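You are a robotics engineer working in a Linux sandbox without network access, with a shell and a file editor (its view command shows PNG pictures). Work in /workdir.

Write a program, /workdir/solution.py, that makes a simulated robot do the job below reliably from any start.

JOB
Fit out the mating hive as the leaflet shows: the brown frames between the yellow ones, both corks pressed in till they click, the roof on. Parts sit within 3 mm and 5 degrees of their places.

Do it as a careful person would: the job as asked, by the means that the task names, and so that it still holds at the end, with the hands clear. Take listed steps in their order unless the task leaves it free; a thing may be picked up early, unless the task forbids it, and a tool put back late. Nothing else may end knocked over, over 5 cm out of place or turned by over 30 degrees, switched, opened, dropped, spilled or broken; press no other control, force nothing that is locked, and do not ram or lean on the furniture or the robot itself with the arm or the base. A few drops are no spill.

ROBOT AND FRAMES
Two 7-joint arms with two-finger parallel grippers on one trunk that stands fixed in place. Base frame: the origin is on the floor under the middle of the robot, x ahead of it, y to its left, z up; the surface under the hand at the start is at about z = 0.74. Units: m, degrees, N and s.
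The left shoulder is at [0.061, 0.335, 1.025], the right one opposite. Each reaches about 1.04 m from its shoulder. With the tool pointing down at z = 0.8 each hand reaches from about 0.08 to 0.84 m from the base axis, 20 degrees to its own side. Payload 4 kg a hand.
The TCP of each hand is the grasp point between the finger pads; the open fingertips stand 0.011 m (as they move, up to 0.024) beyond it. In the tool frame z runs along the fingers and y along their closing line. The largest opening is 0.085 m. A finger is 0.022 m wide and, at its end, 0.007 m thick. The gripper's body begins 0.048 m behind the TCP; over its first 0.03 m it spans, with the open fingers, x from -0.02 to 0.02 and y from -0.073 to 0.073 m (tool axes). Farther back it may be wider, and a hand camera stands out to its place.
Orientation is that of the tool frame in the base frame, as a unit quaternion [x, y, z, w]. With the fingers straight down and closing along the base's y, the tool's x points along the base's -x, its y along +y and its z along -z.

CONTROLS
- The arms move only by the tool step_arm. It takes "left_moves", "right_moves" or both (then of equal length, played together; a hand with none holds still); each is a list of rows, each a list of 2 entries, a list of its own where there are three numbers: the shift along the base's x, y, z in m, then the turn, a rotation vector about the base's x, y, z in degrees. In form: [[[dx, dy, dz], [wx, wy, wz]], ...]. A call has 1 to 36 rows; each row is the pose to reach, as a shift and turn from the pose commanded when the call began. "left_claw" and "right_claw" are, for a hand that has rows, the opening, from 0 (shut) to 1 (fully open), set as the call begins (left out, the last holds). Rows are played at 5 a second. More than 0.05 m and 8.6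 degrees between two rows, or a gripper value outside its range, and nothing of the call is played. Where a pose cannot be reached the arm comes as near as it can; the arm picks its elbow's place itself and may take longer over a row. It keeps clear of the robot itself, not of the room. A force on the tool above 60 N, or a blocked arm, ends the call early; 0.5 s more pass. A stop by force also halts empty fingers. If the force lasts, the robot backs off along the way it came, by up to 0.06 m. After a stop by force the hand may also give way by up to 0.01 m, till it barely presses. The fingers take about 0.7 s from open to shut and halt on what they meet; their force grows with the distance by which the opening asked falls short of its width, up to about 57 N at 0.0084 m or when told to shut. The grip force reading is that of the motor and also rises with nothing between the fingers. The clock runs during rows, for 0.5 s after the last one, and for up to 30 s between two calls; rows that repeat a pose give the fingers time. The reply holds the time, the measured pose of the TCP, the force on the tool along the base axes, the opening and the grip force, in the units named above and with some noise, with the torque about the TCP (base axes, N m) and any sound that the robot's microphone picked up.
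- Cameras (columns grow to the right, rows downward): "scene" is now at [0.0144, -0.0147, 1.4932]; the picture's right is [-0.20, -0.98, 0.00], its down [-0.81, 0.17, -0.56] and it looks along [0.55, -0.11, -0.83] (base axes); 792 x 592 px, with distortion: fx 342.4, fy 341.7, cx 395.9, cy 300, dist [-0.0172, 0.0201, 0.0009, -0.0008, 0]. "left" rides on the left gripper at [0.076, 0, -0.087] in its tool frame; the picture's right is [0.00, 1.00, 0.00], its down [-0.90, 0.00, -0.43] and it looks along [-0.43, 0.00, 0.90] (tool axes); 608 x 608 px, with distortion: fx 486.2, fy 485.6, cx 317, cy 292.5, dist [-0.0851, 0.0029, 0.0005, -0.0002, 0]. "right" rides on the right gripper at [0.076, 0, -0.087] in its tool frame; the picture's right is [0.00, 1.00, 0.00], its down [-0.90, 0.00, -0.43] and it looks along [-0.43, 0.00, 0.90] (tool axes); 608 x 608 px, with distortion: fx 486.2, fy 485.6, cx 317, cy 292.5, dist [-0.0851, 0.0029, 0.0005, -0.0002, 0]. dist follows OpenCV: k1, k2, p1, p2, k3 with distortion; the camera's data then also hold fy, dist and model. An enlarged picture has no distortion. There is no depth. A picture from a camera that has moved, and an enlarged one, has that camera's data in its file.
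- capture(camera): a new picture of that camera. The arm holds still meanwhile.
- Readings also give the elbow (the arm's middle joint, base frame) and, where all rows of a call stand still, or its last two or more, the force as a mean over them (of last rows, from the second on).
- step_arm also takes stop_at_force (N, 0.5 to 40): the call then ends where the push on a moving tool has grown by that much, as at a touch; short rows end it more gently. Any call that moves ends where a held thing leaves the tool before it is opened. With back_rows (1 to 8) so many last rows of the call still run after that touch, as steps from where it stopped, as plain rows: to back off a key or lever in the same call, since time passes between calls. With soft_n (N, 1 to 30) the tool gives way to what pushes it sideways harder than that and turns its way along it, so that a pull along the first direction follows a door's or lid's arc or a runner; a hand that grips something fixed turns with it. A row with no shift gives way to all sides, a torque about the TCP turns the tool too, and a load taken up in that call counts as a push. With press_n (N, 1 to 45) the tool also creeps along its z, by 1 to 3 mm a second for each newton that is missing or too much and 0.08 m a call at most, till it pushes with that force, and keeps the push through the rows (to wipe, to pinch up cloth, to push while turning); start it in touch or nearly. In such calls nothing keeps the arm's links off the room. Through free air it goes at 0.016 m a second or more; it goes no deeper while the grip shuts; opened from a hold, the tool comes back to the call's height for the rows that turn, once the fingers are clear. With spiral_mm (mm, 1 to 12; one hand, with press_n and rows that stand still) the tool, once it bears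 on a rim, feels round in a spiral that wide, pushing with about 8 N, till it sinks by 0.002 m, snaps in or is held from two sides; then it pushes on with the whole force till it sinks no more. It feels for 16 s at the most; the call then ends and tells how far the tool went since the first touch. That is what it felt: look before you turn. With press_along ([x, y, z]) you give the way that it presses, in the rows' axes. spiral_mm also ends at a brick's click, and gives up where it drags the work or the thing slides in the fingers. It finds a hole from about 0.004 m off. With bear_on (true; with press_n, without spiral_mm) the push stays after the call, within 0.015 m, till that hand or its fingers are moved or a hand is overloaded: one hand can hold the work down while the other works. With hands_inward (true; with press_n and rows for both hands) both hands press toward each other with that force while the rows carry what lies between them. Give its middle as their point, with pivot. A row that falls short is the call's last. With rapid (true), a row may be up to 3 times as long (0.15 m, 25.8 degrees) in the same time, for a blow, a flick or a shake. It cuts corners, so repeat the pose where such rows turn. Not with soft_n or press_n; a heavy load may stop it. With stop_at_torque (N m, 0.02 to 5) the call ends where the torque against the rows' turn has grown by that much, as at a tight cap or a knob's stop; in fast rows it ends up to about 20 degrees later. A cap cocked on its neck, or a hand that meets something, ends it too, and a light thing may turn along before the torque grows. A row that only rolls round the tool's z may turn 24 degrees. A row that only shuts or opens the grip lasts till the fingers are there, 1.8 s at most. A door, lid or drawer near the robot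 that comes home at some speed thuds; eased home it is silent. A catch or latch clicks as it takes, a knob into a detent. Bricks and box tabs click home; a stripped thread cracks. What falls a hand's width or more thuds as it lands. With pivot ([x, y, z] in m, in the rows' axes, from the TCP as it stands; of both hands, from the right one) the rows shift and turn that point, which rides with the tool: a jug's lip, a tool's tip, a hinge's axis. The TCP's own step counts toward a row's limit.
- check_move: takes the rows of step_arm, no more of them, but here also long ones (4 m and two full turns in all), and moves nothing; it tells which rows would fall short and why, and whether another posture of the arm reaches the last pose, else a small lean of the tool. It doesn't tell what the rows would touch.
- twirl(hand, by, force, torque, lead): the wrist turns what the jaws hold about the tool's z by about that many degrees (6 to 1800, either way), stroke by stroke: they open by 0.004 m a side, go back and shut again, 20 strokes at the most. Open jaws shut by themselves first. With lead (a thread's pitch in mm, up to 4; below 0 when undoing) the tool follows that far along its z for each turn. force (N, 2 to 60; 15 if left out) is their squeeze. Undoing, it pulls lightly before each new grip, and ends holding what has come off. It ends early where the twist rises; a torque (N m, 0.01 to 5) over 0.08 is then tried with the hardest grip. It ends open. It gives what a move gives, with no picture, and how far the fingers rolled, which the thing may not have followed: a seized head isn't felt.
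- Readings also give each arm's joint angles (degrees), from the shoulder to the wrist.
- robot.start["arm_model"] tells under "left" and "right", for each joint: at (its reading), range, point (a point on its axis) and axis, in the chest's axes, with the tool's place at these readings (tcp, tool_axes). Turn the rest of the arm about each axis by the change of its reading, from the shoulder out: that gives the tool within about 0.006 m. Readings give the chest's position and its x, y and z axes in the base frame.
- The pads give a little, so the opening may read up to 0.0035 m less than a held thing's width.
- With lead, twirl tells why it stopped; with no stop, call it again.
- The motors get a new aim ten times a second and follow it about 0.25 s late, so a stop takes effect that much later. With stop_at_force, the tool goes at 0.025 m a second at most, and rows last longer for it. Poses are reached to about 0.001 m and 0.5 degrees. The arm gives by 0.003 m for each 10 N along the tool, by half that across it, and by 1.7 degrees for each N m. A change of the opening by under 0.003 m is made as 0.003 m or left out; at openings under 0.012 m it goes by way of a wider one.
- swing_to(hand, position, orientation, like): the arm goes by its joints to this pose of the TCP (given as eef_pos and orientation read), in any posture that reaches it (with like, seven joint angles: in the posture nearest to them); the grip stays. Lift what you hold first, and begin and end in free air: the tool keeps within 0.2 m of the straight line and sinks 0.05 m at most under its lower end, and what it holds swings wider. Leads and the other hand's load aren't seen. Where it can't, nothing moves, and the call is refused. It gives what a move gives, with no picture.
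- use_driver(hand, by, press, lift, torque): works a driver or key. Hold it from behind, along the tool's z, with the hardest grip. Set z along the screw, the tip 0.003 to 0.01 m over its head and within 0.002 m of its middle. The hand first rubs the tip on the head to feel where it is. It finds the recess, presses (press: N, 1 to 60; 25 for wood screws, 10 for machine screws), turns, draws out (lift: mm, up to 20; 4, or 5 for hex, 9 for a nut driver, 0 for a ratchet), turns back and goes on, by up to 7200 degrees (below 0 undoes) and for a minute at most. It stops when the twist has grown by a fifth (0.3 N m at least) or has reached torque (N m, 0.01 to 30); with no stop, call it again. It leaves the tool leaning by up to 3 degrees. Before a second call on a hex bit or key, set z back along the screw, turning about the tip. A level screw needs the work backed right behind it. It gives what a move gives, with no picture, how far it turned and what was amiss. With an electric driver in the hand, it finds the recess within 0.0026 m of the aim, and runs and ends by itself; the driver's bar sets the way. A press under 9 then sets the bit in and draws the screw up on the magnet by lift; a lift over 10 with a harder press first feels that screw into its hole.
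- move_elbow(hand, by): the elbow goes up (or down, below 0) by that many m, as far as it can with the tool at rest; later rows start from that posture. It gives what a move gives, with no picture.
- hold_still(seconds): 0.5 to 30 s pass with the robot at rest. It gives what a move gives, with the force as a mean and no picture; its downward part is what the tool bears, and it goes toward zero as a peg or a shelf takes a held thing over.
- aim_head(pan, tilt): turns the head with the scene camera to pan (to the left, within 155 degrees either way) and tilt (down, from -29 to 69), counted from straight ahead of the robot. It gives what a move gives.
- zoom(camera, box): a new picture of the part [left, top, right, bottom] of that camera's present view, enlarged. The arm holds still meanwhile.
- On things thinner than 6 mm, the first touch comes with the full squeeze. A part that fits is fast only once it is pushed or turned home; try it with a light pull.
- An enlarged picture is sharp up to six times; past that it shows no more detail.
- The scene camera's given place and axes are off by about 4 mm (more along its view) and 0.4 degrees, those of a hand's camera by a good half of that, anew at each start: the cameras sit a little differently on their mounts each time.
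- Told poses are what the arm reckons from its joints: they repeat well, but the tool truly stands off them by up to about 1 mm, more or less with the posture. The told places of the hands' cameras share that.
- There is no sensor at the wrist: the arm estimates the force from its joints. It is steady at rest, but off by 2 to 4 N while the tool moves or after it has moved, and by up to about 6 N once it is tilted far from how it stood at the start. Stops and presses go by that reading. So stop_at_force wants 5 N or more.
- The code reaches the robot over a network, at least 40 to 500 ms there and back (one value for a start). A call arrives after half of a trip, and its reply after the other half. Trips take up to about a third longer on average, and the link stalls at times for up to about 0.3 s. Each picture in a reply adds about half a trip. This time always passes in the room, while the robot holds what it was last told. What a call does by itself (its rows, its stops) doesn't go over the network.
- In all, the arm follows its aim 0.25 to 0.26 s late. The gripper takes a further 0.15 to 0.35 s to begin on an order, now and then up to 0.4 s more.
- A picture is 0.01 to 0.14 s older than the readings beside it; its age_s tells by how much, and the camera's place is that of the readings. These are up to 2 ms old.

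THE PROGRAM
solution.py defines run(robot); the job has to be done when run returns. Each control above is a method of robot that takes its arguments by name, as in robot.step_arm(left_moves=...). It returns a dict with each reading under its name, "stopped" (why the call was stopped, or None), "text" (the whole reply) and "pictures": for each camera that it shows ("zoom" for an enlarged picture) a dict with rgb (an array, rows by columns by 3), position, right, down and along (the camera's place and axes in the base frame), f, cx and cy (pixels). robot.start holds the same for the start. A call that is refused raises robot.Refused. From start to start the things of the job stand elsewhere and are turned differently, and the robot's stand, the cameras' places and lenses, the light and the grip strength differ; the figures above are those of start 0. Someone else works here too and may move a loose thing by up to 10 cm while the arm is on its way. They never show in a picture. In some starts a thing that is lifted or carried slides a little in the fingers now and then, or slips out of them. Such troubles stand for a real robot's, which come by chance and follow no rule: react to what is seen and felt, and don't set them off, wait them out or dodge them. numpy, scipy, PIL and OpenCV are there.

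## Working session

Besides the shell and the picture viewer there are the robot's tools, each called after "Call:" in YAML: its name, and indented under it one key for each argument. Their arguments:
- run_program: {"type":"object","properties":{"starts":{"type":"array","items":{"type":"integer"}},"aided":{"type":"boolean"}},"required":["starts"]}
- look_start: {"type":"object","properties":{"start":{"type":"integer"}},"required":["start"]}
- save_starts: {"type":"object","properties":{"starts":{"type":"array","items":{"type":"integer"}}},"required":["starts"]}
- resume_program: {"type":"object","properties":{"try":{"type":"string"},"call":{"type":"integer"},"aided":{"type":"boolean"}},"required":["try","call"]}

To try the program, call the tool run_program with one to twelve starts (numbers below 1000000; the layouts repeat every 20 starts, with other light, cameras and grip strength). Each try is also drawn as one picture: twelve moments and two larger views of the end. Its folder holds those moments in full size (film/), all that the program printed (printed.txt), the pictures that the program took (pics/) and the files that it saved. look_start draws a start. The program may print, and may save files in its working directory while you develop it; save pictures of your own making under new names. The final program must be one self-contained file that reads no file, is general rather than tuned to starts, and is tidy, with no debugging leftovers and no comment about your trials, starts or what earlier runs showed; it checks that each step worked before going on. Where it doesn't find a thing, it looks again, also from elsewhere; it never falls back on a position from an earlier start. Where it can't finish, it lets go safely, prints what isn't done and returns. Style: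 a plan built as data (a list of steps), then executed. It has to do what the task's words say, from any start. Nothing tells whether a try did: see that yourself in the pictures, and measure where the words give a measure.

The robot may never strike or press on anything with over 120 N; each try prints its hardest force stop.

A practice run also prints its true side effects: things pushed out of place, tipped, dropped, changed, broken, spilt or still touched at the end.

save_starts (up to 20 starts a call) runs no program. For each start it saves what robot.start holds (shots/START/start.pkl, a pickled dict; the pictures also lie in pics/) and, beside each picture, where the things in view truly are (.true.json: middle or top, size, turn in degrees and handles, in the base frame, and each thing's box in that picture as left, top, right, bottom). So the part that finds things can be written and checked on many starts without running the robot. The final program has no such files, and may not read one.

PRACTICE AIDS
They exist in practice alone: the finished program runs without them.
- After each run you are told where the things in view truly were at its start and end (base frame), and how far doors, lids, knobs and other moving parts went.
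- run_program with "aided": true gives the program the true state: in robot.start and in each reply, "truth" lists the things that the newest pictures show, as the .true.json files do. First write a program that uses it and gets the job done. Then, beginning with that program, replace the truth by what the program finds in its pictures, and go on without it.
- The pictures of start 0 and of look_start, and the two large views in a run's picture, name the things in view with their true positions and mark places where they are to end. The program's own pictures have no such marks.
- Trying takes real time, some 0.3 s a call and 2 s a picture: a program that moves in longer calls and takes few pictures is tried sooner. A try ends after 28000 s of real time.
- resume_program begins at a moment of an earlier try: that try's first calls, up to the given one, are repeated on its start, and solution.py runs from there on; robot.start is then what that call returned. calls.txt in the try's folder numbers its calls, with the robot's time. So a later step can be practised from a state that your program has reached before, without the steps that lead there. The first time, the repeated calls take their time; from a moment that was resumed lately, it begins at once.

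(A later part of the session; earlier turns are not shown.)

Call:
run_program:
  starts: [13,15]
  aided: true

```text
start 13: the program ran to its end; ended at 1025 s after 441 calls; force stops 0; side effects: none; picture: runs/014_start13/film.png
truly, at the start (base frame, m): mating hive middle [0.556, -0.057, 0.802], turned 97.0 degrees; foundation frame middle [0.512, 0.2, 0.811], turned -97.0 degrees; comb frame middle [0.523, 0.3, 0.811], turned -97.0 degrees; comb frame middle [0.518, 0.25, 0.811], turned -97.0 degrees; foundation frame middle [0.506, 0.151, 0.811], turned -97.0 degrees; queen grid middle [0.501, 0.109, 0.807], turned -97.0 degrees; syrup feeder middle [0.346, 0.326, 0.79], turned 51.0 degrees; feeder float middle [0.682, 0.142, 0.791], turned 57.0 degrees; entrance gate middle [0.329, -0.01, 0.745], turned -137.0 degrees; crown board middle [0.612, -0.347, 0.752], turned -72.0 degrees; hive roof middle [0.373, -0.365, 0.781], turned -97.0 degrees; feed hole cork middle [0.4, -0.166, 0.751], turned -79.0 degrees; feed hole cork middle [0.294, -0.167, 0.751], turned 33.0 degrees; frame holder middle [0.513, 0.21, 0.802], turned -97.0 degrees; gate rest middle [0.36, 0.115, 0.753], turned -90.0 degrees; leaflet middle [0.843, -0.026, 0.873], turned -87.0 degrees
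truly, at the end (base frame, m): mating hive middle [0.556, -0.057, 0.802], turned 97.0 degrees; foundation frame middle [0.496, -0.111, 0.882], turned 31.0 degrees; comb frame middle [0.546, -0.106, 0.811], turned -83.0 degrees; comb frame middle [0.541, -0.071, 0.811], turned -83.0 degrees; foundation frame middle [0.548, -0.03, 0.872], turned -27.0 degrees; queen grid middle [0.542, -0.077, 0.755], turned 97.0 degrees; syrup feeder middle [0.385, 0.264, 0.79], turned -22.0 degrees; entrance gate middle [0.405, 0.054, 0.751], turned -85.0 degrees; crown board middle [0.588, -0.309, 0.752], turned -89.0 degrees; hive roof middle [0.262, -0.155, 0.782], turned -74.0 degrees; feed hole cork middle [0.253, -0.217, 0.751], turned 36.0 degrees; feed hole cork middle [0.309, -0.167, 0.751], turned 118.0 degrees
[75] entrance gate: DEV DROP 
[110] queen grid: DEV DROP 
[145] feeder: DEV DROP 
[178] float: DEV DROP 
[264] first yellow frame: DEV DROP 
[295] second yellow frame: DEV DROP 
[327] crown board: DEV DROP 
[360] first cork: DEV DROP 
[393] second cork: DEV DROP 
[425] roof: DEV DROP 
[441] The hive is fitted out.

start 15: the program ran to its end; ended at 1183 s after 527 calls; force stops 0; side effects: mh cork is still touched; picture: runs/014_start15/film.png
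truly, at the start (base frame, m): mating hive middle [0.489, -0.063, 0.802], turned -96.0 degrees; foundation frame middle [0.571, 0.196, 0.811], turned -82.0 degrees; comb frame middle [0.556, 0.295, 0.811], turned -82.0 degrees; comb frame middle [0.563, 0.245, 0.811], turned -82.0 degrees; foundation frame middle [0.578, 0.146, 0.811], turned -82.0 degrees; queen grid middle [0.584, 0.105, 0.807], turned -82.0 degrees; syrup feeder middle [0.344, 0.237, 0.79], turned -25.0 degrees; feeder float middle [0.518, 0.409, 0.791], turned -111.0 degrees; entrance gate middle [0.302, 0.399, 0.745], turned -69.0 degrees; crown board middle [0.583, -0.384, 0.752], turned -81.0 degrees; hive roof middle [0.309, -0.397, 0.781], turned -86.0 degrees; feed hole cork middle [0.262, -0.073, 0.751], turned 121.0 degrees; feed hole cork middle [0.328, -0.041, 0.751], turned -85.0 degrees; frame holder middle [0.569, 0.206, 0.802], turned -82.0 degrees; gate rest middle [0.31, 0.115, 0.753], turned -90.0 degrees
truly, at the end (base frame, m): mating hive middle [0.493, -0.097, 0.802], turned -97.0 degrees; foundation frame middle [0.571, 0.196, 0.811], turned -82.0 degrees; comb frame middle [0.514, -0.08, 0.819], turned -97.0 degrees; comb frame middle [0.717, -0.011, 0.787], turned 177.0 degrees; syrup feeder middle [0.219, 0.008, 0.79], turned 92.0 degrees; feeder float middle [0.545, -0.071, 0.769], turned -10.0 degrees; entrance gate middle [0.366, -0.115, 0.745], turned 141.0 degrees; crown board middle [0.631, -0.273, 0.787], turned -97.0 degrees; hive roof middle [0.451, -0.204, 0.867], turned 78.0 degrees; feed hole cork middle [0.175, -0.032, 0.746], turned -26.0 degrees; feed hole cork middle [0.476, -0.009, 0.763], turned 108.0 degrees
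[75] entrance gate: DEV DROP 
[138] feeder: DEV DROP 
[173] float: DEV DROP 
[234] first brown frame: it does not go in 
[270] first brown frame: it does not go in 
[276] first brown frame: DEV DROP 
[324] second brown frame: DEV DROP 
[343] first yellow frame: no hand can bring it to its place 
[350] first yellow frame: no hand can bring it to its place 
[381] second yellow frame: DEV DROP 
[413] crown board: DEV DROP 
[446] first cork: DEV DROP 
[478] second cork: DEV DROP 
[511] roof: DEV DROP 
[527] The hive is fitted out.
```

```bash
cd /workdir && ls && wc -l src/*.py dev/*.py && cat build.sh && ls runs | tail -30
```

```text
build.sh
dev
geo
pics
runs
shots
solution.py
src
start0
survey
   192 src/10_geometry.py
   303 src/20_models.py
   292 src/30_vision.py
   145 src/35_search.py
   200 src/40_arm.py
   173 src/50_world.py
   288 src/55_route.py
   214 src/58_bench.py
   319 src/60_handling.py
   108 src/70_plan.py
    50 dev/dataset.py
    79 dev/dims.py
    20 dev/drop.py
     8 dev/ed.py
    34 dev/explib.py
   113 dev/harness.py
    68 dev/lib.py
    33 dev/m_hive.py
    20 dev/m_hive2.py
    43 dev/m_parts.py
    36 dev/m_parts2.py
    51 dev/m_parts3.py
    11 dev/mont.py
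     9 dev/name_pics.py
     7 dev/pics.py
    12 dev/show.py
    27 dev/survey_run.py
    32 dev/t_drag.py
    21 dev/t_evid.py
    22 dev/t_fallen.py
    12 dev/t_map.py
    27 dev/t_plan.py
    20 dev/t_search.py
    18 dev/tints.py
  3007 total
#!/bin/bash
# build.sh [extra files]: dev build with harness;  build.sh final: the plain program
cd /workdir
if [ "$1" = final ]; then cat src/*.py > solution.py; else cat src/*.py dev/harness.py "$@" > solution.py; fi
python3 -c "import ast;ast.parse(open('solution.py').read())" && wc -l solution.py
007_start5
007_start7
008_start1
009_start0
009_start1
009_start3
010_start0
010_start2
010_start4
010_start5
010_start6
010_start7
010_start8
010_start9
011_start0
011_start14
011_start2
011_start6
012_start10
012_start19
012_start4
012_start5
012_start7
012_start8
013_start1
013_start11
013_start12
013_start3
014_start13
014_start15
```

```bash
cd /workdir && cat src/10_geometry.py src/20_models.py
```

```text
"""Fit out the mating hive as its leaflet shows.

Every thing is a small model of convex solids.  Things are found by matching these models to the
cameras' pictures, grasps are chosen by reach and clearance, and the plan at the end of this file is
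carried out step by step, each step being checked by eye before the next one begins.
"""
import itertools
from collections import Counter
from contextlib import suppress
from dataclasses import dataclass, field
from functools import cached_property, lru_cache

import cv2
import numpy as np
from scipy.spatial import ConvexHull
from scipy.spatial.transform import Rotation

MM = 0.001
TABLE = 0.74
UP = np.array([0.0, 0.0, 1.0])


# ---------------------------------------------------------------------------------------------
# Poses (4 x 4 matrices; lengths in m, angles in degrees)
# ---------------------------------------------------------------------------------------------

def pose(position=(0, 0, 0), rotation=None):
    T = np.eye(4)
    T[:3, 3] = position
    if rotation is not None:
        T[:3, :3] = rotation
    return T


def shift(x=0.0, y=0.0, z=0.0):
    return pose((x, y, z))


def turn(axis, degrees):
    return pose(rotation=Rotation.from_euler(axis, degrees, degrees=True).as_matrix())


def inverse(T):
    return pose(-T[:3, :3].T @ T[:3, 3], T[:3, :3].T)


def apply(T, points):
    return np.asarray(points) @ T[:3, :3].T + T[:3, 3]


def twist(T):
    """Shift and rotation vector (radians) of a pose, as six numbers."""
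    return np.r_[T[:3, 3], Rotation.from_matrix(T[:3, :3]).as_rotvec()]


def untwist(six):
    return pose(six[:3], Rotation.from_rotvec(six[3:]).as_matrix())


def adjoint(T):
    """The matrix that turns a twist in a pose's own frame into the same twist in the outer frame."""
    carry = np.zeros((6, 6))
    carry[:3, :3] = carry[3:, 3:] = T[:3, :3]
    carry[:3, 3:] = np.cross(T[:3, 3], T[:3, :3].T).T
    return carry


def apart(A, B):
    """Distance and angle between two poses."""
    six = twist(inverse(A) @ B)
    return np.linalg.norm(six[:3]), np.degrees(np.linalg.norm(six[3:]))


def heading(vector):
    return np.degrees(np.arctan2(vector[1], vector[0]))


def wrap(degrees):
    return (degrees + 180.0) % 360.0 - 180.0


def unit(v):
    v = np.asarray(v, float)
    return v / np.maximum(np.linalg.norm(v, axis=-1, keepdims=True), 1e-12)


# ---------------------------------------------------------------------------------------------
# Solids and shapes
# ---------------------------------------------------------------------------------------------

class Solid:
    """A convex piece of one paint, given by its corners in mm; its edges may be rounded."""

    def __init__(self, corners, paint, rounded=0.0):
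        self.corners = np.array(corners, float) * MM
        self.paint = paint
        self.rounded = rounded * MM
        equations = ConvexHull(self.corners).equations
        self.planes = equations[np.sort(np.unique(equations.round(6) + 0.0, axis=0, return_index=True)[1])]
        on = np.abs(self.corners @ self.planes[:, :3].T + self.planes[:, 3]) < 1e-7
        self.edges = []
        for a, b in itertools.combinations(range(len(self.planes)), 2):
            ends = self.corners[on[:, a] & on[:, b]]
            if len(ends) == 2:
                self.edges.append([ends[0], ends[1], self.planes[a, :3], self.planes[b, :3]])

    def unpainted_at(self, T):
        return Solid(apply(T, self.corners) / MM, "any", self.rounded / MM)


def box(x, y, z, paint, rounded=0.0):
    return Solid(list(itertools.product(x, y, z)), paint, rounded)


def prism(axis, span, outline, paint, rounded=0.0):
    """An outline in the two other axes, drawn out along one axis."""
    return Solid([np.insert(np.array(p, float), "xyz".index(axis), s) for p in outline for s in span], paint, rounded)


def barrel(rings, paint, at=(0, 0), rounded=0.0, sides=24):
    """An upright round piece through rings of (radius, height)."""
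    angles = np.arange(sides) * 2 * np.pi / sides
    return Solid([(at[0] + r * np.cos(a), at[1] + r * np.sin(a), z) for r, z in rings for a in angles], paint, rounded)


class Shape:
    """The solids of one thing, in its own frame."""

    def __init__(self, solids, grain=8.0):
        self.solids, self.grain = solids, grain * MM
        self.edges = np.array([edge for s in solids for edge in s.edges])
        self.rounded = np.array([s.rounded for s in solids for _ in s.edges])
        self.corners = np.vstack([s.corners for s in solids])
        self.low, self.high = self.corners.min(0), self.corners.max(0)
        self.middle = (self.low + self.high) / 2
        self.radius = np.linalg.norm(self.corners - self.middle, axis=1).max()

    @cached_property
    def skeleton(self):
        """Points along all edges, no more than the grain apart, and the middle of each solid."""
        points = np.vstack([np.linspace(a, b, int(np.linalg.norm(b - a) / self.grain) + 2) for a, b, _, _ in self.edges]
                           + [s.corners.mean(0) for s in self.solids])
        return points[np.unique((points / (2 * MM)).round(), axis=0, return_index=True)[1]]

    @cached_property
    def steady_sides(self):
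        """The directions that may point down when the shape rests on a level top, the steadiest first."""
        centre = np.average([s.corners.mean(0) for s in self.solids], 0, [ConvexHull(s.corners).volume for s in self.solids])
        faces = ConvexHull(self.corners).equations
        heights = -(faces[:, :3] @ centre + faces[:, 3])
        feet = centre + heights[:, None] * faces[:, :3]
        steady = (feet @ faces[:, :3].T + faces[:, 3]).max(1) < 0.02 * MM
        return faces[steady, :3][np.argsort(heights[steady])]

    @cached_property
    def hull(self):
        """Planes that enclose the whole shape."""
        normals = unit([n for n in itertools.product((-1, 0, 1), repeat=3) if any(n)])
        normals = np.vstack([normals, self.solids[0].planes[:, :3]]) if len(self.solids) == 1 else normals
        return np.c_[normals, -(self.corners @ normals.T).max(0)]

    def hull_distance(self, points):
        return (points @ self.hull[:, :3].T + self.hull[:, 3]).max(1)

    def distance(self, points):
        """A lower bound of each point's distance from the shape; below zero inside it."""
        return np.min([(points @ s.planes[:, :3].T + s.planes[:, 3]).max(1) for s in self.solids], axis=0)


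def clearance(bodies, obstacles, fine=True):
    """The least room between two lists of (shape, pose), up to 30 mm; by their hulls unless fine."""
    least = 30 * MM
    for (shape, T), (other, U) in itertools.product(bodies, obstacles):
        if np.linalg.norm(apply(T, shape.middle) - apply(U, other.middle)) > shape.radius + other.radius + least:
            continue
        for a, b, relative in ((shape, other, inverse(U) @ T), (other, shape, inverse(T) @ U)):
            points = apply(relative, a.skeleton)
            rough = b.hull_distance(points)
            if rough.min() < least:
                least = min(least, b.distance(points[rough < least]).min() if fine or b is shape else rough.min())
    return least


def lowest(bodies):
    return min(apply(T, shape.corners)[:, 2].min() for shape, T in bodies)


def lying(shape, down):
    """The pose of a shape that rests on the plane z = 0 with one side down, its middle over the origin."""
    rotation = pose(rotation=Rotation.align_vectors([-UP], [down])[0].as_matrix())
    middle = apply(rotation, shape.middle)
    return shift(-middle[0], -middle[1], -lowest([(shape, rotation)])) @ rotation


# ---------------------------------------------------------------------------------------------
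# The things (sizes in mm; origin at the middle of the underside, z up as the thing is fitted)
# ---------------------------------------------------------------------------------------------

# Each paint's tint when dull and when vivid, and how far a picture may stray from that.
PAINT_TABLE = {
    "any": ((0.0, 0.0), (0.1, 0.1), 99.0),
    "metal": ((0.0, 0.0), (0.1, 0.1), 99.0),
    "wood": ((0.18, -0.22), (0.5, -0.78), 0.17),
    "blue": ((0.05, -0.15), (-0.25, 0.22), 0.15),
    "green": ((-0.22, -0.5), (-0.45, -0.95), 0.18),
    "moss": ((-0.04, -0.15), (-0.3, -0.36), 0.12),
    "red": ((0.65, -0.1), (1.3, -0.45), 0.22),
    "yellow": ((0.2, -0.95), (0.4, -1.45), 0.18),
    "brown": ((0.2, -0.12), (0.6, -0.55), 0.18),
    "paper": ((0.02, -0.02), (0.15, -0.2), 0.12),
}
TABLE_TINT = np.array([0.35, -0.42])
PAINTS = list(PAINT_TABLE)
PAINT_TINTS = np.array([row[:2] for row in PAINT_TABLE.values()])
PAINT_SPREAD = np.array([row[2] for row in PAINT_TABLE.values()])

BOTH = (-1, 1)
HIVE_NOTCHES = (-84, -48, -12, 24)
HOLDER_NOTCHES = (-90, -40, 10, 60)
GRID_IN_HOLDER = shift(103 * MM, 0, 12 * MM) @ turn("y", -1.3)


def castellation(notches, first, last):
    """The teeth between the notches in which frames hang, along both long sides."""
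    starts, ends = [first] + [x + 11 for x in notches], [x - 11 for x in notches] + [last]
    return [prism("y", (k * 60, k * 66), [(a, 112), (b, 112), (b, 120), (b - 2 * (b != last), 124),
                                          (a + 2 * (a != first), 124), (a, 120)], "wood")
            for k in BOTH for a, b in zip(starts, ends)]


def hive_shape():
    """The entrance is in the wall toward -y, the feeder's end is toward +x."""
    solids = [box((-114.5, 114.5), (-72, 72), (0, 12), "wood", 0.3), box((-80, 20), (-104, -72), (0, 12), "wood", 1.0),
              box((-49, -11), (-72.2, -72), (12, 21.7), "any")]
    for k in BOTH:
        post = [(-30 + k * x, z) for x, z in ((25.8, 12), (33, 12), (33, 47.6), (27.8, 47.6), (25.8, 43.5))]
        solids += [box((k * 102.6, k * 114.5), (-72, 72), (12, 124), "blue", 0.5),
                   box((-102.6, 102.6), (k * 66, k * 72), (12, 124), "blue", 0.5),
                   box((-102.6, 102.6), (k * 60, k * 66), (12, 112), "wood"),
                   box((-30 + k * 20, -30 + k * 33), (-79.8, -77.7), (12, 43.5), "metal", 0.3),
                   prism("y", (-77.7, -72), post, "metal")]
        solids += [box((47 + j * 2.7, 47 + j * 7.7), (k * 55, k * 60), (12, 112), "wood") for j in BOTH]
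    return Shape(solids + castellation(HIVE_NOTCHES, -102.6, 102.6))


def holder_shape():
    solids = [box((-120, 120), (-72, 72), (0, 12), "wood", 1.0)]
    for k in BOTH:
        solids += [box((-120, 80), (k * 66, k * 72), (112, 124), "wood", 0.5),
                   box((-120, 80), (k * 60, k * 72), (96, 112), "wood", 0.5),
                   box((-120, -106), (k * 60, k * 72), (12, 96), "wood", 0.5),
                   box((66, 80), (k * 60, k * 72), (12, 96), "wood", 0.5),
                   box((103 + k * 3, 103 + k * 12), (-44, 44), (12, 40), "wood", 0.7)]
    return Shape(solids + castellation(HOLDER_NOTCHES, -120, 80))


def frame_shape(paint, comb):
    return Shape([box((-10, 10), (-65, 65), (92, 102), "wood", 0.7), box((-6, 6), (-20, 20), (102, 102.2), paint),
                  box((-9, 9), (-53, 53), (0, 6), "wood", 0.5), box((-comb, comb), (-47, 47), (6, 92), paint)]
                 + [box((-9, 9), (k * 47, k * 53), (6, 92), "wood", 0.5) for k in BOTH])


def grid_shape():
    return Shape([box((-4, 4), (-53, 53), (98, 110), "wood", 0.7), box((-2, 2), (-50.5, 50.5), (0, 6), "metal", 0.3)]
                 + [box((-2, 2), (k * 50.5, k * 59), (0, 98), "metal", 0.3) for k in BOTH])


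def gate_shape():
    """The back, which slides on the hive's wall, is at y = 0."""
    return Shape([box((-25, 25), (-4, 0), (8, 62), "red"), box((-7, 7), (-22, -4), (44, 61.8), "red", 1.5)]
                 + [box((k * a, k * b), (-4, 0), (0, 8), "red") for k in BOTH for a, b in ((4, 8), (16, 25))])


def feeder_shape():
    solids = [box((-19.4, 19.4), (-55.5, 55.5), (0, 3), "green")]
    for k in BOTH:
        solids += [prism("z", (0, 100), [(k * 19.4, -58), (k * 19.4, 58), (k * 22, 55), (k * 22, -55)], "green", 0.5),
                   box((-19.4, 19.4), (k * 55.5, k * 58), (0, 100), "green", 0.5),
                   box((-19.4, 19.4), (k * 28.2, k * 32.1), (3, 100), "green", 0.3)]
    return Shape(solids)


def float_shape():
    return Shape([box((-17, 17), (-26, 26), (0, 11), "wood", 1.0), barrel([(3, 11), (3, 87)], "any", sides=16),
                  barrel([(7, 87), (7, 102)], "red", rounded=1.0, sides=16)])


def board_shape():
    return Shape([box((-114.5, 114.5), (-72, 72), (0, 8), "wood"), box((-40, 40), (-7, 7), (8, 24), "wood", 1.5)]
                 + [barrel([(12.6, 8), (12.6, 8.1)], "any", at=(k * 79, 0)) for k in BOTH])


def cork_shape():
    return Shape([barrel([(16.5, 8), (16.5, 22)], "brown", rounded=1.0),
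                  barrel([(9.7, 0), (12.4, 3.4), (12.4, 8)], "wood")])


def roof_shape():
    solids = [box((-132.5, 132.5), (-8, 8), (62, 83), "moss", 1.5)]
    for k in BOTH:
        solids += [box((k * 116.5, k * 124.5), (-82, 82), (0, 28), "blue", 0.5),
                   box((-116.5, 116.5), (k * 74, k * 82), (0, 28), "blue", 0.5),
                   prism("x", (k * 116.5, k * 124.5), [(-82, 28), (82, 28), (0, 62)], "blue"),
                   prism("x", (-132.5, 132.5), [(0, 68.4), (0, 63), (k * 91.5, 27), (k * 92, 32.3)], "moss", 0.3)]
    return Shape(solids)


def rest_shape():
    return Shape([box((-35, 35), (-25, 25), (0, 8), "wood", 1.0)]
                 + [box((-35, 35), (k * 2.8, k * 14), (8, 26), "wood", 0.7) for k in BOTH])


def leaflet_shape():
    return Shape([prism("x", (-210, 210), [(-96, 2), (-93, 0), (41, 263), (38, 265)], "paper")])


def fingertip(gap):
    """How far the fingertips stand beyond the TCP at an opening."""
    return np.sqrt((57.5 * MM) ** 2 - (gap / 2 - 5.5 * MM) ** 2) - 33.5 * MM


@lru_cache(maxsize=None)
def gripper_shapes(gap_mm):
    """The fingers and the rest of a hand, in the tool's frame."""
    tip, half = fingertip(gap_mm * MM) / MM, gap_mm / 2
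    fingers = []
    body = [box((-19, 19), (-39, 39), (-105, -62), "any"), box((-19, 19), (-22, 22), (-62, -47), "any"),
            barrel([(39, -102), (39, -150), (47, -330)], "any", sides=10), box((-54, -30), (-19, 19), (-121, -84), "any"),
            prism("y", (-14, 14), [(61, -97), (88, -85), (98, -107), (72, -120)], "any"),
            box((30, 70), (-8, 8), (-127, -104), "any"), box((30, 80), (-46, 46), (-172, -142), "any")]
    for k in BOTH:
        pad = [(half, tip), (half + 7, tip), (half + 9, tip - 10), (half + 11, tip - 38), (half, tip - 38)]
        links = [(half, tip - 38), (half + 12, tip - 38), (half + 33, tip - 46), (62 + gap_mm / 6, -72 - gap_mm / 6),
                 (56 + gap_mm / 6, -82 - gap_mm / 6), (10, -88), (5, -78)]
        fingers += [prism("x", (-11, 11), [(k * y, z) for y, z in pad], "any"),
                    prism("x", (-14, 14), [(k * y, z) for y, z in links], "any")]
    return Shape(fingers, grain=4.0), Shape(body)


def gripper(tool, gap_mm):
    return [(shape, tool) for shape in gripper_shapes(round(gap_mm))]


@lru_cache(maxsize=None)
def link_shape(length):
    return Shape([barrel([(52, -50), (52, length / MM + 50)], "any", sides=8)])


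@dataclass(frozen=True)
class Hold:
    """A way to pinch a thing: where, across what (mm), and from which side the fingers come.

    The fingertips reach `bite` beyond the point and stand `play` wider before and after.  The hand may
    swing about the closing line by each of `tilts` (the first is best), and about the upright by `spins`.
    It may also come askew by `swivels`, and the thing then turns most of the way as the fingers shut.
    """
    point: tuple
    across: tuple
    width: float
    bite: float
    play: float
    tilts: tuple
    spins: tuple = (0,)
    swivels: tuple = (0,)
    toward: tuple = (0, 0, -1)
    cost: float = 0.0
    tilt_cost: float = 1.0

    def grasps(self):
        for spin, flip, tilt in itertools.product(self.spins, BOTH, self.tilts):
            y, z = flip * apply(turn("z", spin), self.across), unit(self.toward)
            pinch = pose(np.array(self.point) * MM, np.column_stack([np.cross(y, z), y, z])) @ turn("y", tilt)
            tool = pinch @ shift(z=self.bite * MM - fingertip(self.width * MM))
            yield Grasp(self, pinch, tool, self.cost + self.tilt_cost * ((tilt - self.tilts[0]) / 35) ** 2)


@dataclass(eq=False)
class Grasp:
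    """One way to take a hold: the pose of the pinch and of the tool in the thing's frame."""
    hold: Hold
    pinch: np.ndarray
    tool: np.ndarray
    cost: float

    def askew(self, degrees):
        """A turn of the hand about the pinch, in the thing's frame."""
        point = self.pinch[:3, 3]
        return pose(point, Rotation.from_rotvec(np.radians(degrees) * unit(self.hold.toward)).as_matrix()) @ pose(-point)

    def clears(self, shape):
        """Whether the open hand can come in along its fingers without touching the thing."""
        hands = [gripper(self.tool @ shift(z=-back * MM), self.hold.width + self.hold.play) for back in (0, 12, 25)]
        return all(clearance([body], [(shape, np.eye(4))]) > room * MM for hand in hands for body, room in zip(hand, (1, 4)))


@dataclass(eq=False)
class Kind:
    """A sort of thing: its shape, the turn after which it looks the same, and how it is held.

    The spare holds serve when it has fallen over or lies in a tight spot.  `down` is the side on which it is laid out.
    """
    shape: Shape
    symmetry: int
    holds: tuple = ()
    spare_holds: tuple = ()
    stands: bool = True
    down: tuple = (0, 0, -1)
    headings: tuple = None

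    @cached_property
    def turns(self):
        return [turn("z", angle) for angle in range(0, 360, self.symmetry or 20)]

    @cached_property
    def grasps(self):
        return [grasp for hold in self.holds for grasp in hold.grasps() if grasp.clears(self.shape)]

    @cached_property
    def all_grasps(self):
        return self.grasps + [grasp for hold in self.spare_holds for grasp in hold.grasps() if grasp.clears(self.shape)]

    def resting_on(self, sides):
        """The poses with each of the sides down, without those that look the same."""
        kept = []
        for side in sides:
            if all(apply(alike, side) @ other < np.cos(np.radians(11)) for alike in self.turns for other in kept):
                kept.append(side)
        return [lying(self.shape, side) for side in kept]

    @cached_property
    def lies(self):
        """The ways in which it can rest on the table, the usual one first."""
        return self.resting_on([unit(self.down), *self.shape.steady_sides])

    @cached_property
    def attitudes(self):
        """All ways in which it can lean, some 15 degrees apart."""
        heights, angles = np.linspace(-1, 1, 600), np.arange(600) * np.pi * (3 - np.sqrt(5))
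        radii = np.sqrt(1 - heights ** 2)
        return self.resting_on([*self.shape.steady_sides, *np.c_[radii * np.cos(angles), radii * np.sin(angles), heights]])


def tilts(best, most, step=10):
    return (best,) + tuple(t for t in range(-most, most + 1, step) if t != best)


def across(axis, width, bite, *points, play=12, step=15, spins=(0,), cost=1.0):
    """Holds across one of a thing's axes, to be taken from whichever side leaves the hand room."""
    return tuple(Hold(point, tuple(np.eye(3)["xyz".index(axis)]), width, bite, play, tuple(range(0, 360, step)), spins,
                      toward=(-1, 0, 0) if axis == "z" else (0, 0, -1), cost=1.0 + cost, tilt_cost=0.0) for point in points)


FRAME_HOLDS = (Hold((0, 0, 97), (1, 0, 0), 20, 6, 10, tilts(0, 40)),
               Hold((0, 0, 99), (1, 0, 0), 20, 4, 10, tilts(0, 40), cost=0.5))
FRAME_SPARES = (across("x", 20, 6, (0, 0, 97), (0, 52, 97)) + across("x", 20, 4, (0, 0, 99), play=5, cost=2.0)
                + across("x", 18, 7, (0, 48, 50), (0, 45, 8), (0, 0, 4))
                + across("z", 10, 6, (0, 65.5, 97), cost=1.5) + across("z", 10, 4, (0, 68.5, 97), cost=2.5)
                + across("y", 6, -3, (0, 50, 50), step=90) + across("z", 6, -3, (0, 0, 3), step=90))

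HIVE = Kind(hive_shape(), 360,
            tuple(Hold((x, k * 66, 118), (0, 1, 0), 12, bite, 12, tilts(0, 20), cost=cost)
                  for k in BOTH for x, bite, cost in ((0, 16, 0.0), (-30, 16, 0.2), (80, 4, 2.0)))
            + tuple(Hold((k * 108.5, 0, 118), (1, 0, 0), 12, bite, 12, tilts(0, 20), cost=cost)
                    for k in BOTH for bite, cost in ((16, 0.5), (4, 2.0))))
HOLDER = Kind(holder_shape(), 360, tuple(Hold((x, k * 66, 112), (0, 1, 0), 12, 10, 12, tilts(0, 20), cost=abs(x) / 80)
                                         for k in BOTH for x in (-65, -15, 35)))
BROWN_FRAME = Kind(frame_shape("brown", 8.5), 180, FRAME_HOLDS, FRAME_SPARES, stands=False)
YELLOW_FRAME = Kind(frame_shape("yellow", 1.4), 180, FRAME_HOLDS, FRAME_SPARES, stands=False)
GRID = Kind(grid_shape(), 180, (Hold((0, 0, 104), (1, 0, 0), 8, 10, 14, tilts(-10, 50)),),
            across("x", 8, 6, (0, 0, 104), (0, 42, 104)) + across("x", 4, 8, (0, 54, 50), (0, 50, 8), (0, 0, 4))
            + across("z", 12, -1, (0, 35, 104), play=8, step=90, cost=2.0), stands=False)
GATE = Kind(gate_shape(), 360,
            (Hold((0, -18, 53), (1, 0, 0), 14, 6, 12, tilts(-10, 50)),)
            + tuple(Hold((0, -2, z), (1, 0, 0), 50, bite, play, tilts(0, 40, 8), swivels=(0, 12, -12, 24, -24),
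                         toward=(0, -0.92, -0.39), cost=cost)
                    for z, bite, play, cost in ((44, 7, 14, 0.0), (30, 6, 10, 0.5), (53, 5, 10, 0.6))),
            across("x", 14, 5, (0, -15, 53), (0, -18, 53)) + across("x", 50, 5, (0, -2, 14), (0, -2, 33), (0, -2, 53), cost=1.5)
            + across("y", 4, 8, (0, -2, 14), (17, -2, 28), (-17, -2, 28)) + across("z", 18, 5, (0, -16, 53), cost=1.5),
            stands=False, down=(0, -0.922, -0.388))
FEEDER = Kind(feeder_shape(), 180, (Hold((0, 30.1, 92), (0, 1, 0), 4, 8, 10, tilts(0, 16, 8)),),
              across("y", 4, 3, (0, 30.1, 93), (0, 56.7, 93), step=10)
              + across("y", 4, 1, *[(-9, y, 94) for y in (30.1, -30.1, 56.7, -56.7)], step=10, cost=1.5)
              + across("x", 44, 8, (0, 0, 88), (0, 0, 12), (0, 42, 50), (0, 42, 86), (0, 42, 14)))
FLOAT = Kind(float_shape(), 180, (Hold((0, 0, 94.5), (1, 0, 0), 14, 7, 14, tilts(-10, 40), tuple(range(0, 180, 30))),),
             across("x", 14, 3.5, (0, 0, 94.5), spins=(0, 45, 90, 135)) + across("x", 6, 4, (0, 0, 50), spins=(0, 90), cost=1.5)
             + across("x", 34, 5, (0, 15, 5.5)) + across("y", 52, 5, (7, 0, 5.5)))
BOARD = Kind(board_shape(), 180, (Hold((0, 0, 19), (0, 1, 0), 14, 4, 16, tilts(0, 40)),),
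             across("y", 14, 2, (0, 0, 19), (30, 0, 19)) + across("z", 8, 10, (0, 60, 4), (102, 40, 4), (102, -40, 4), cost=2.0))
CORK = Kind(cork_shape(), 0, (Hold((0, 0, 16), (1, 0, 0), 33, 3.5, 14, tilts(0, 20)),),
            across("x", 33, 4, (0, 0, 15), spins=(0, 90)) + across("z", 22, 6, (0, 0, 11), step=90, cost=1.5))
ROOF = Kind(roof_shape(), 180, (Hold((0, 0, 76), (0, 1, 0), 16, 5, 16, tilts(0, 30)),),
            across("y", 16, 3, (0, 0, 76), (50, 0, 76)) + across("y", 8, 6, (0, 78, 6), cost=2.0)
            + across("x", 8, 6, (120.5, 0, 6), cost=3.0))
REST = Kind(rest_shape(), 180)
LEAFLET = Kind(leaflet_shape(), 360, headings=(-125, -55))
```

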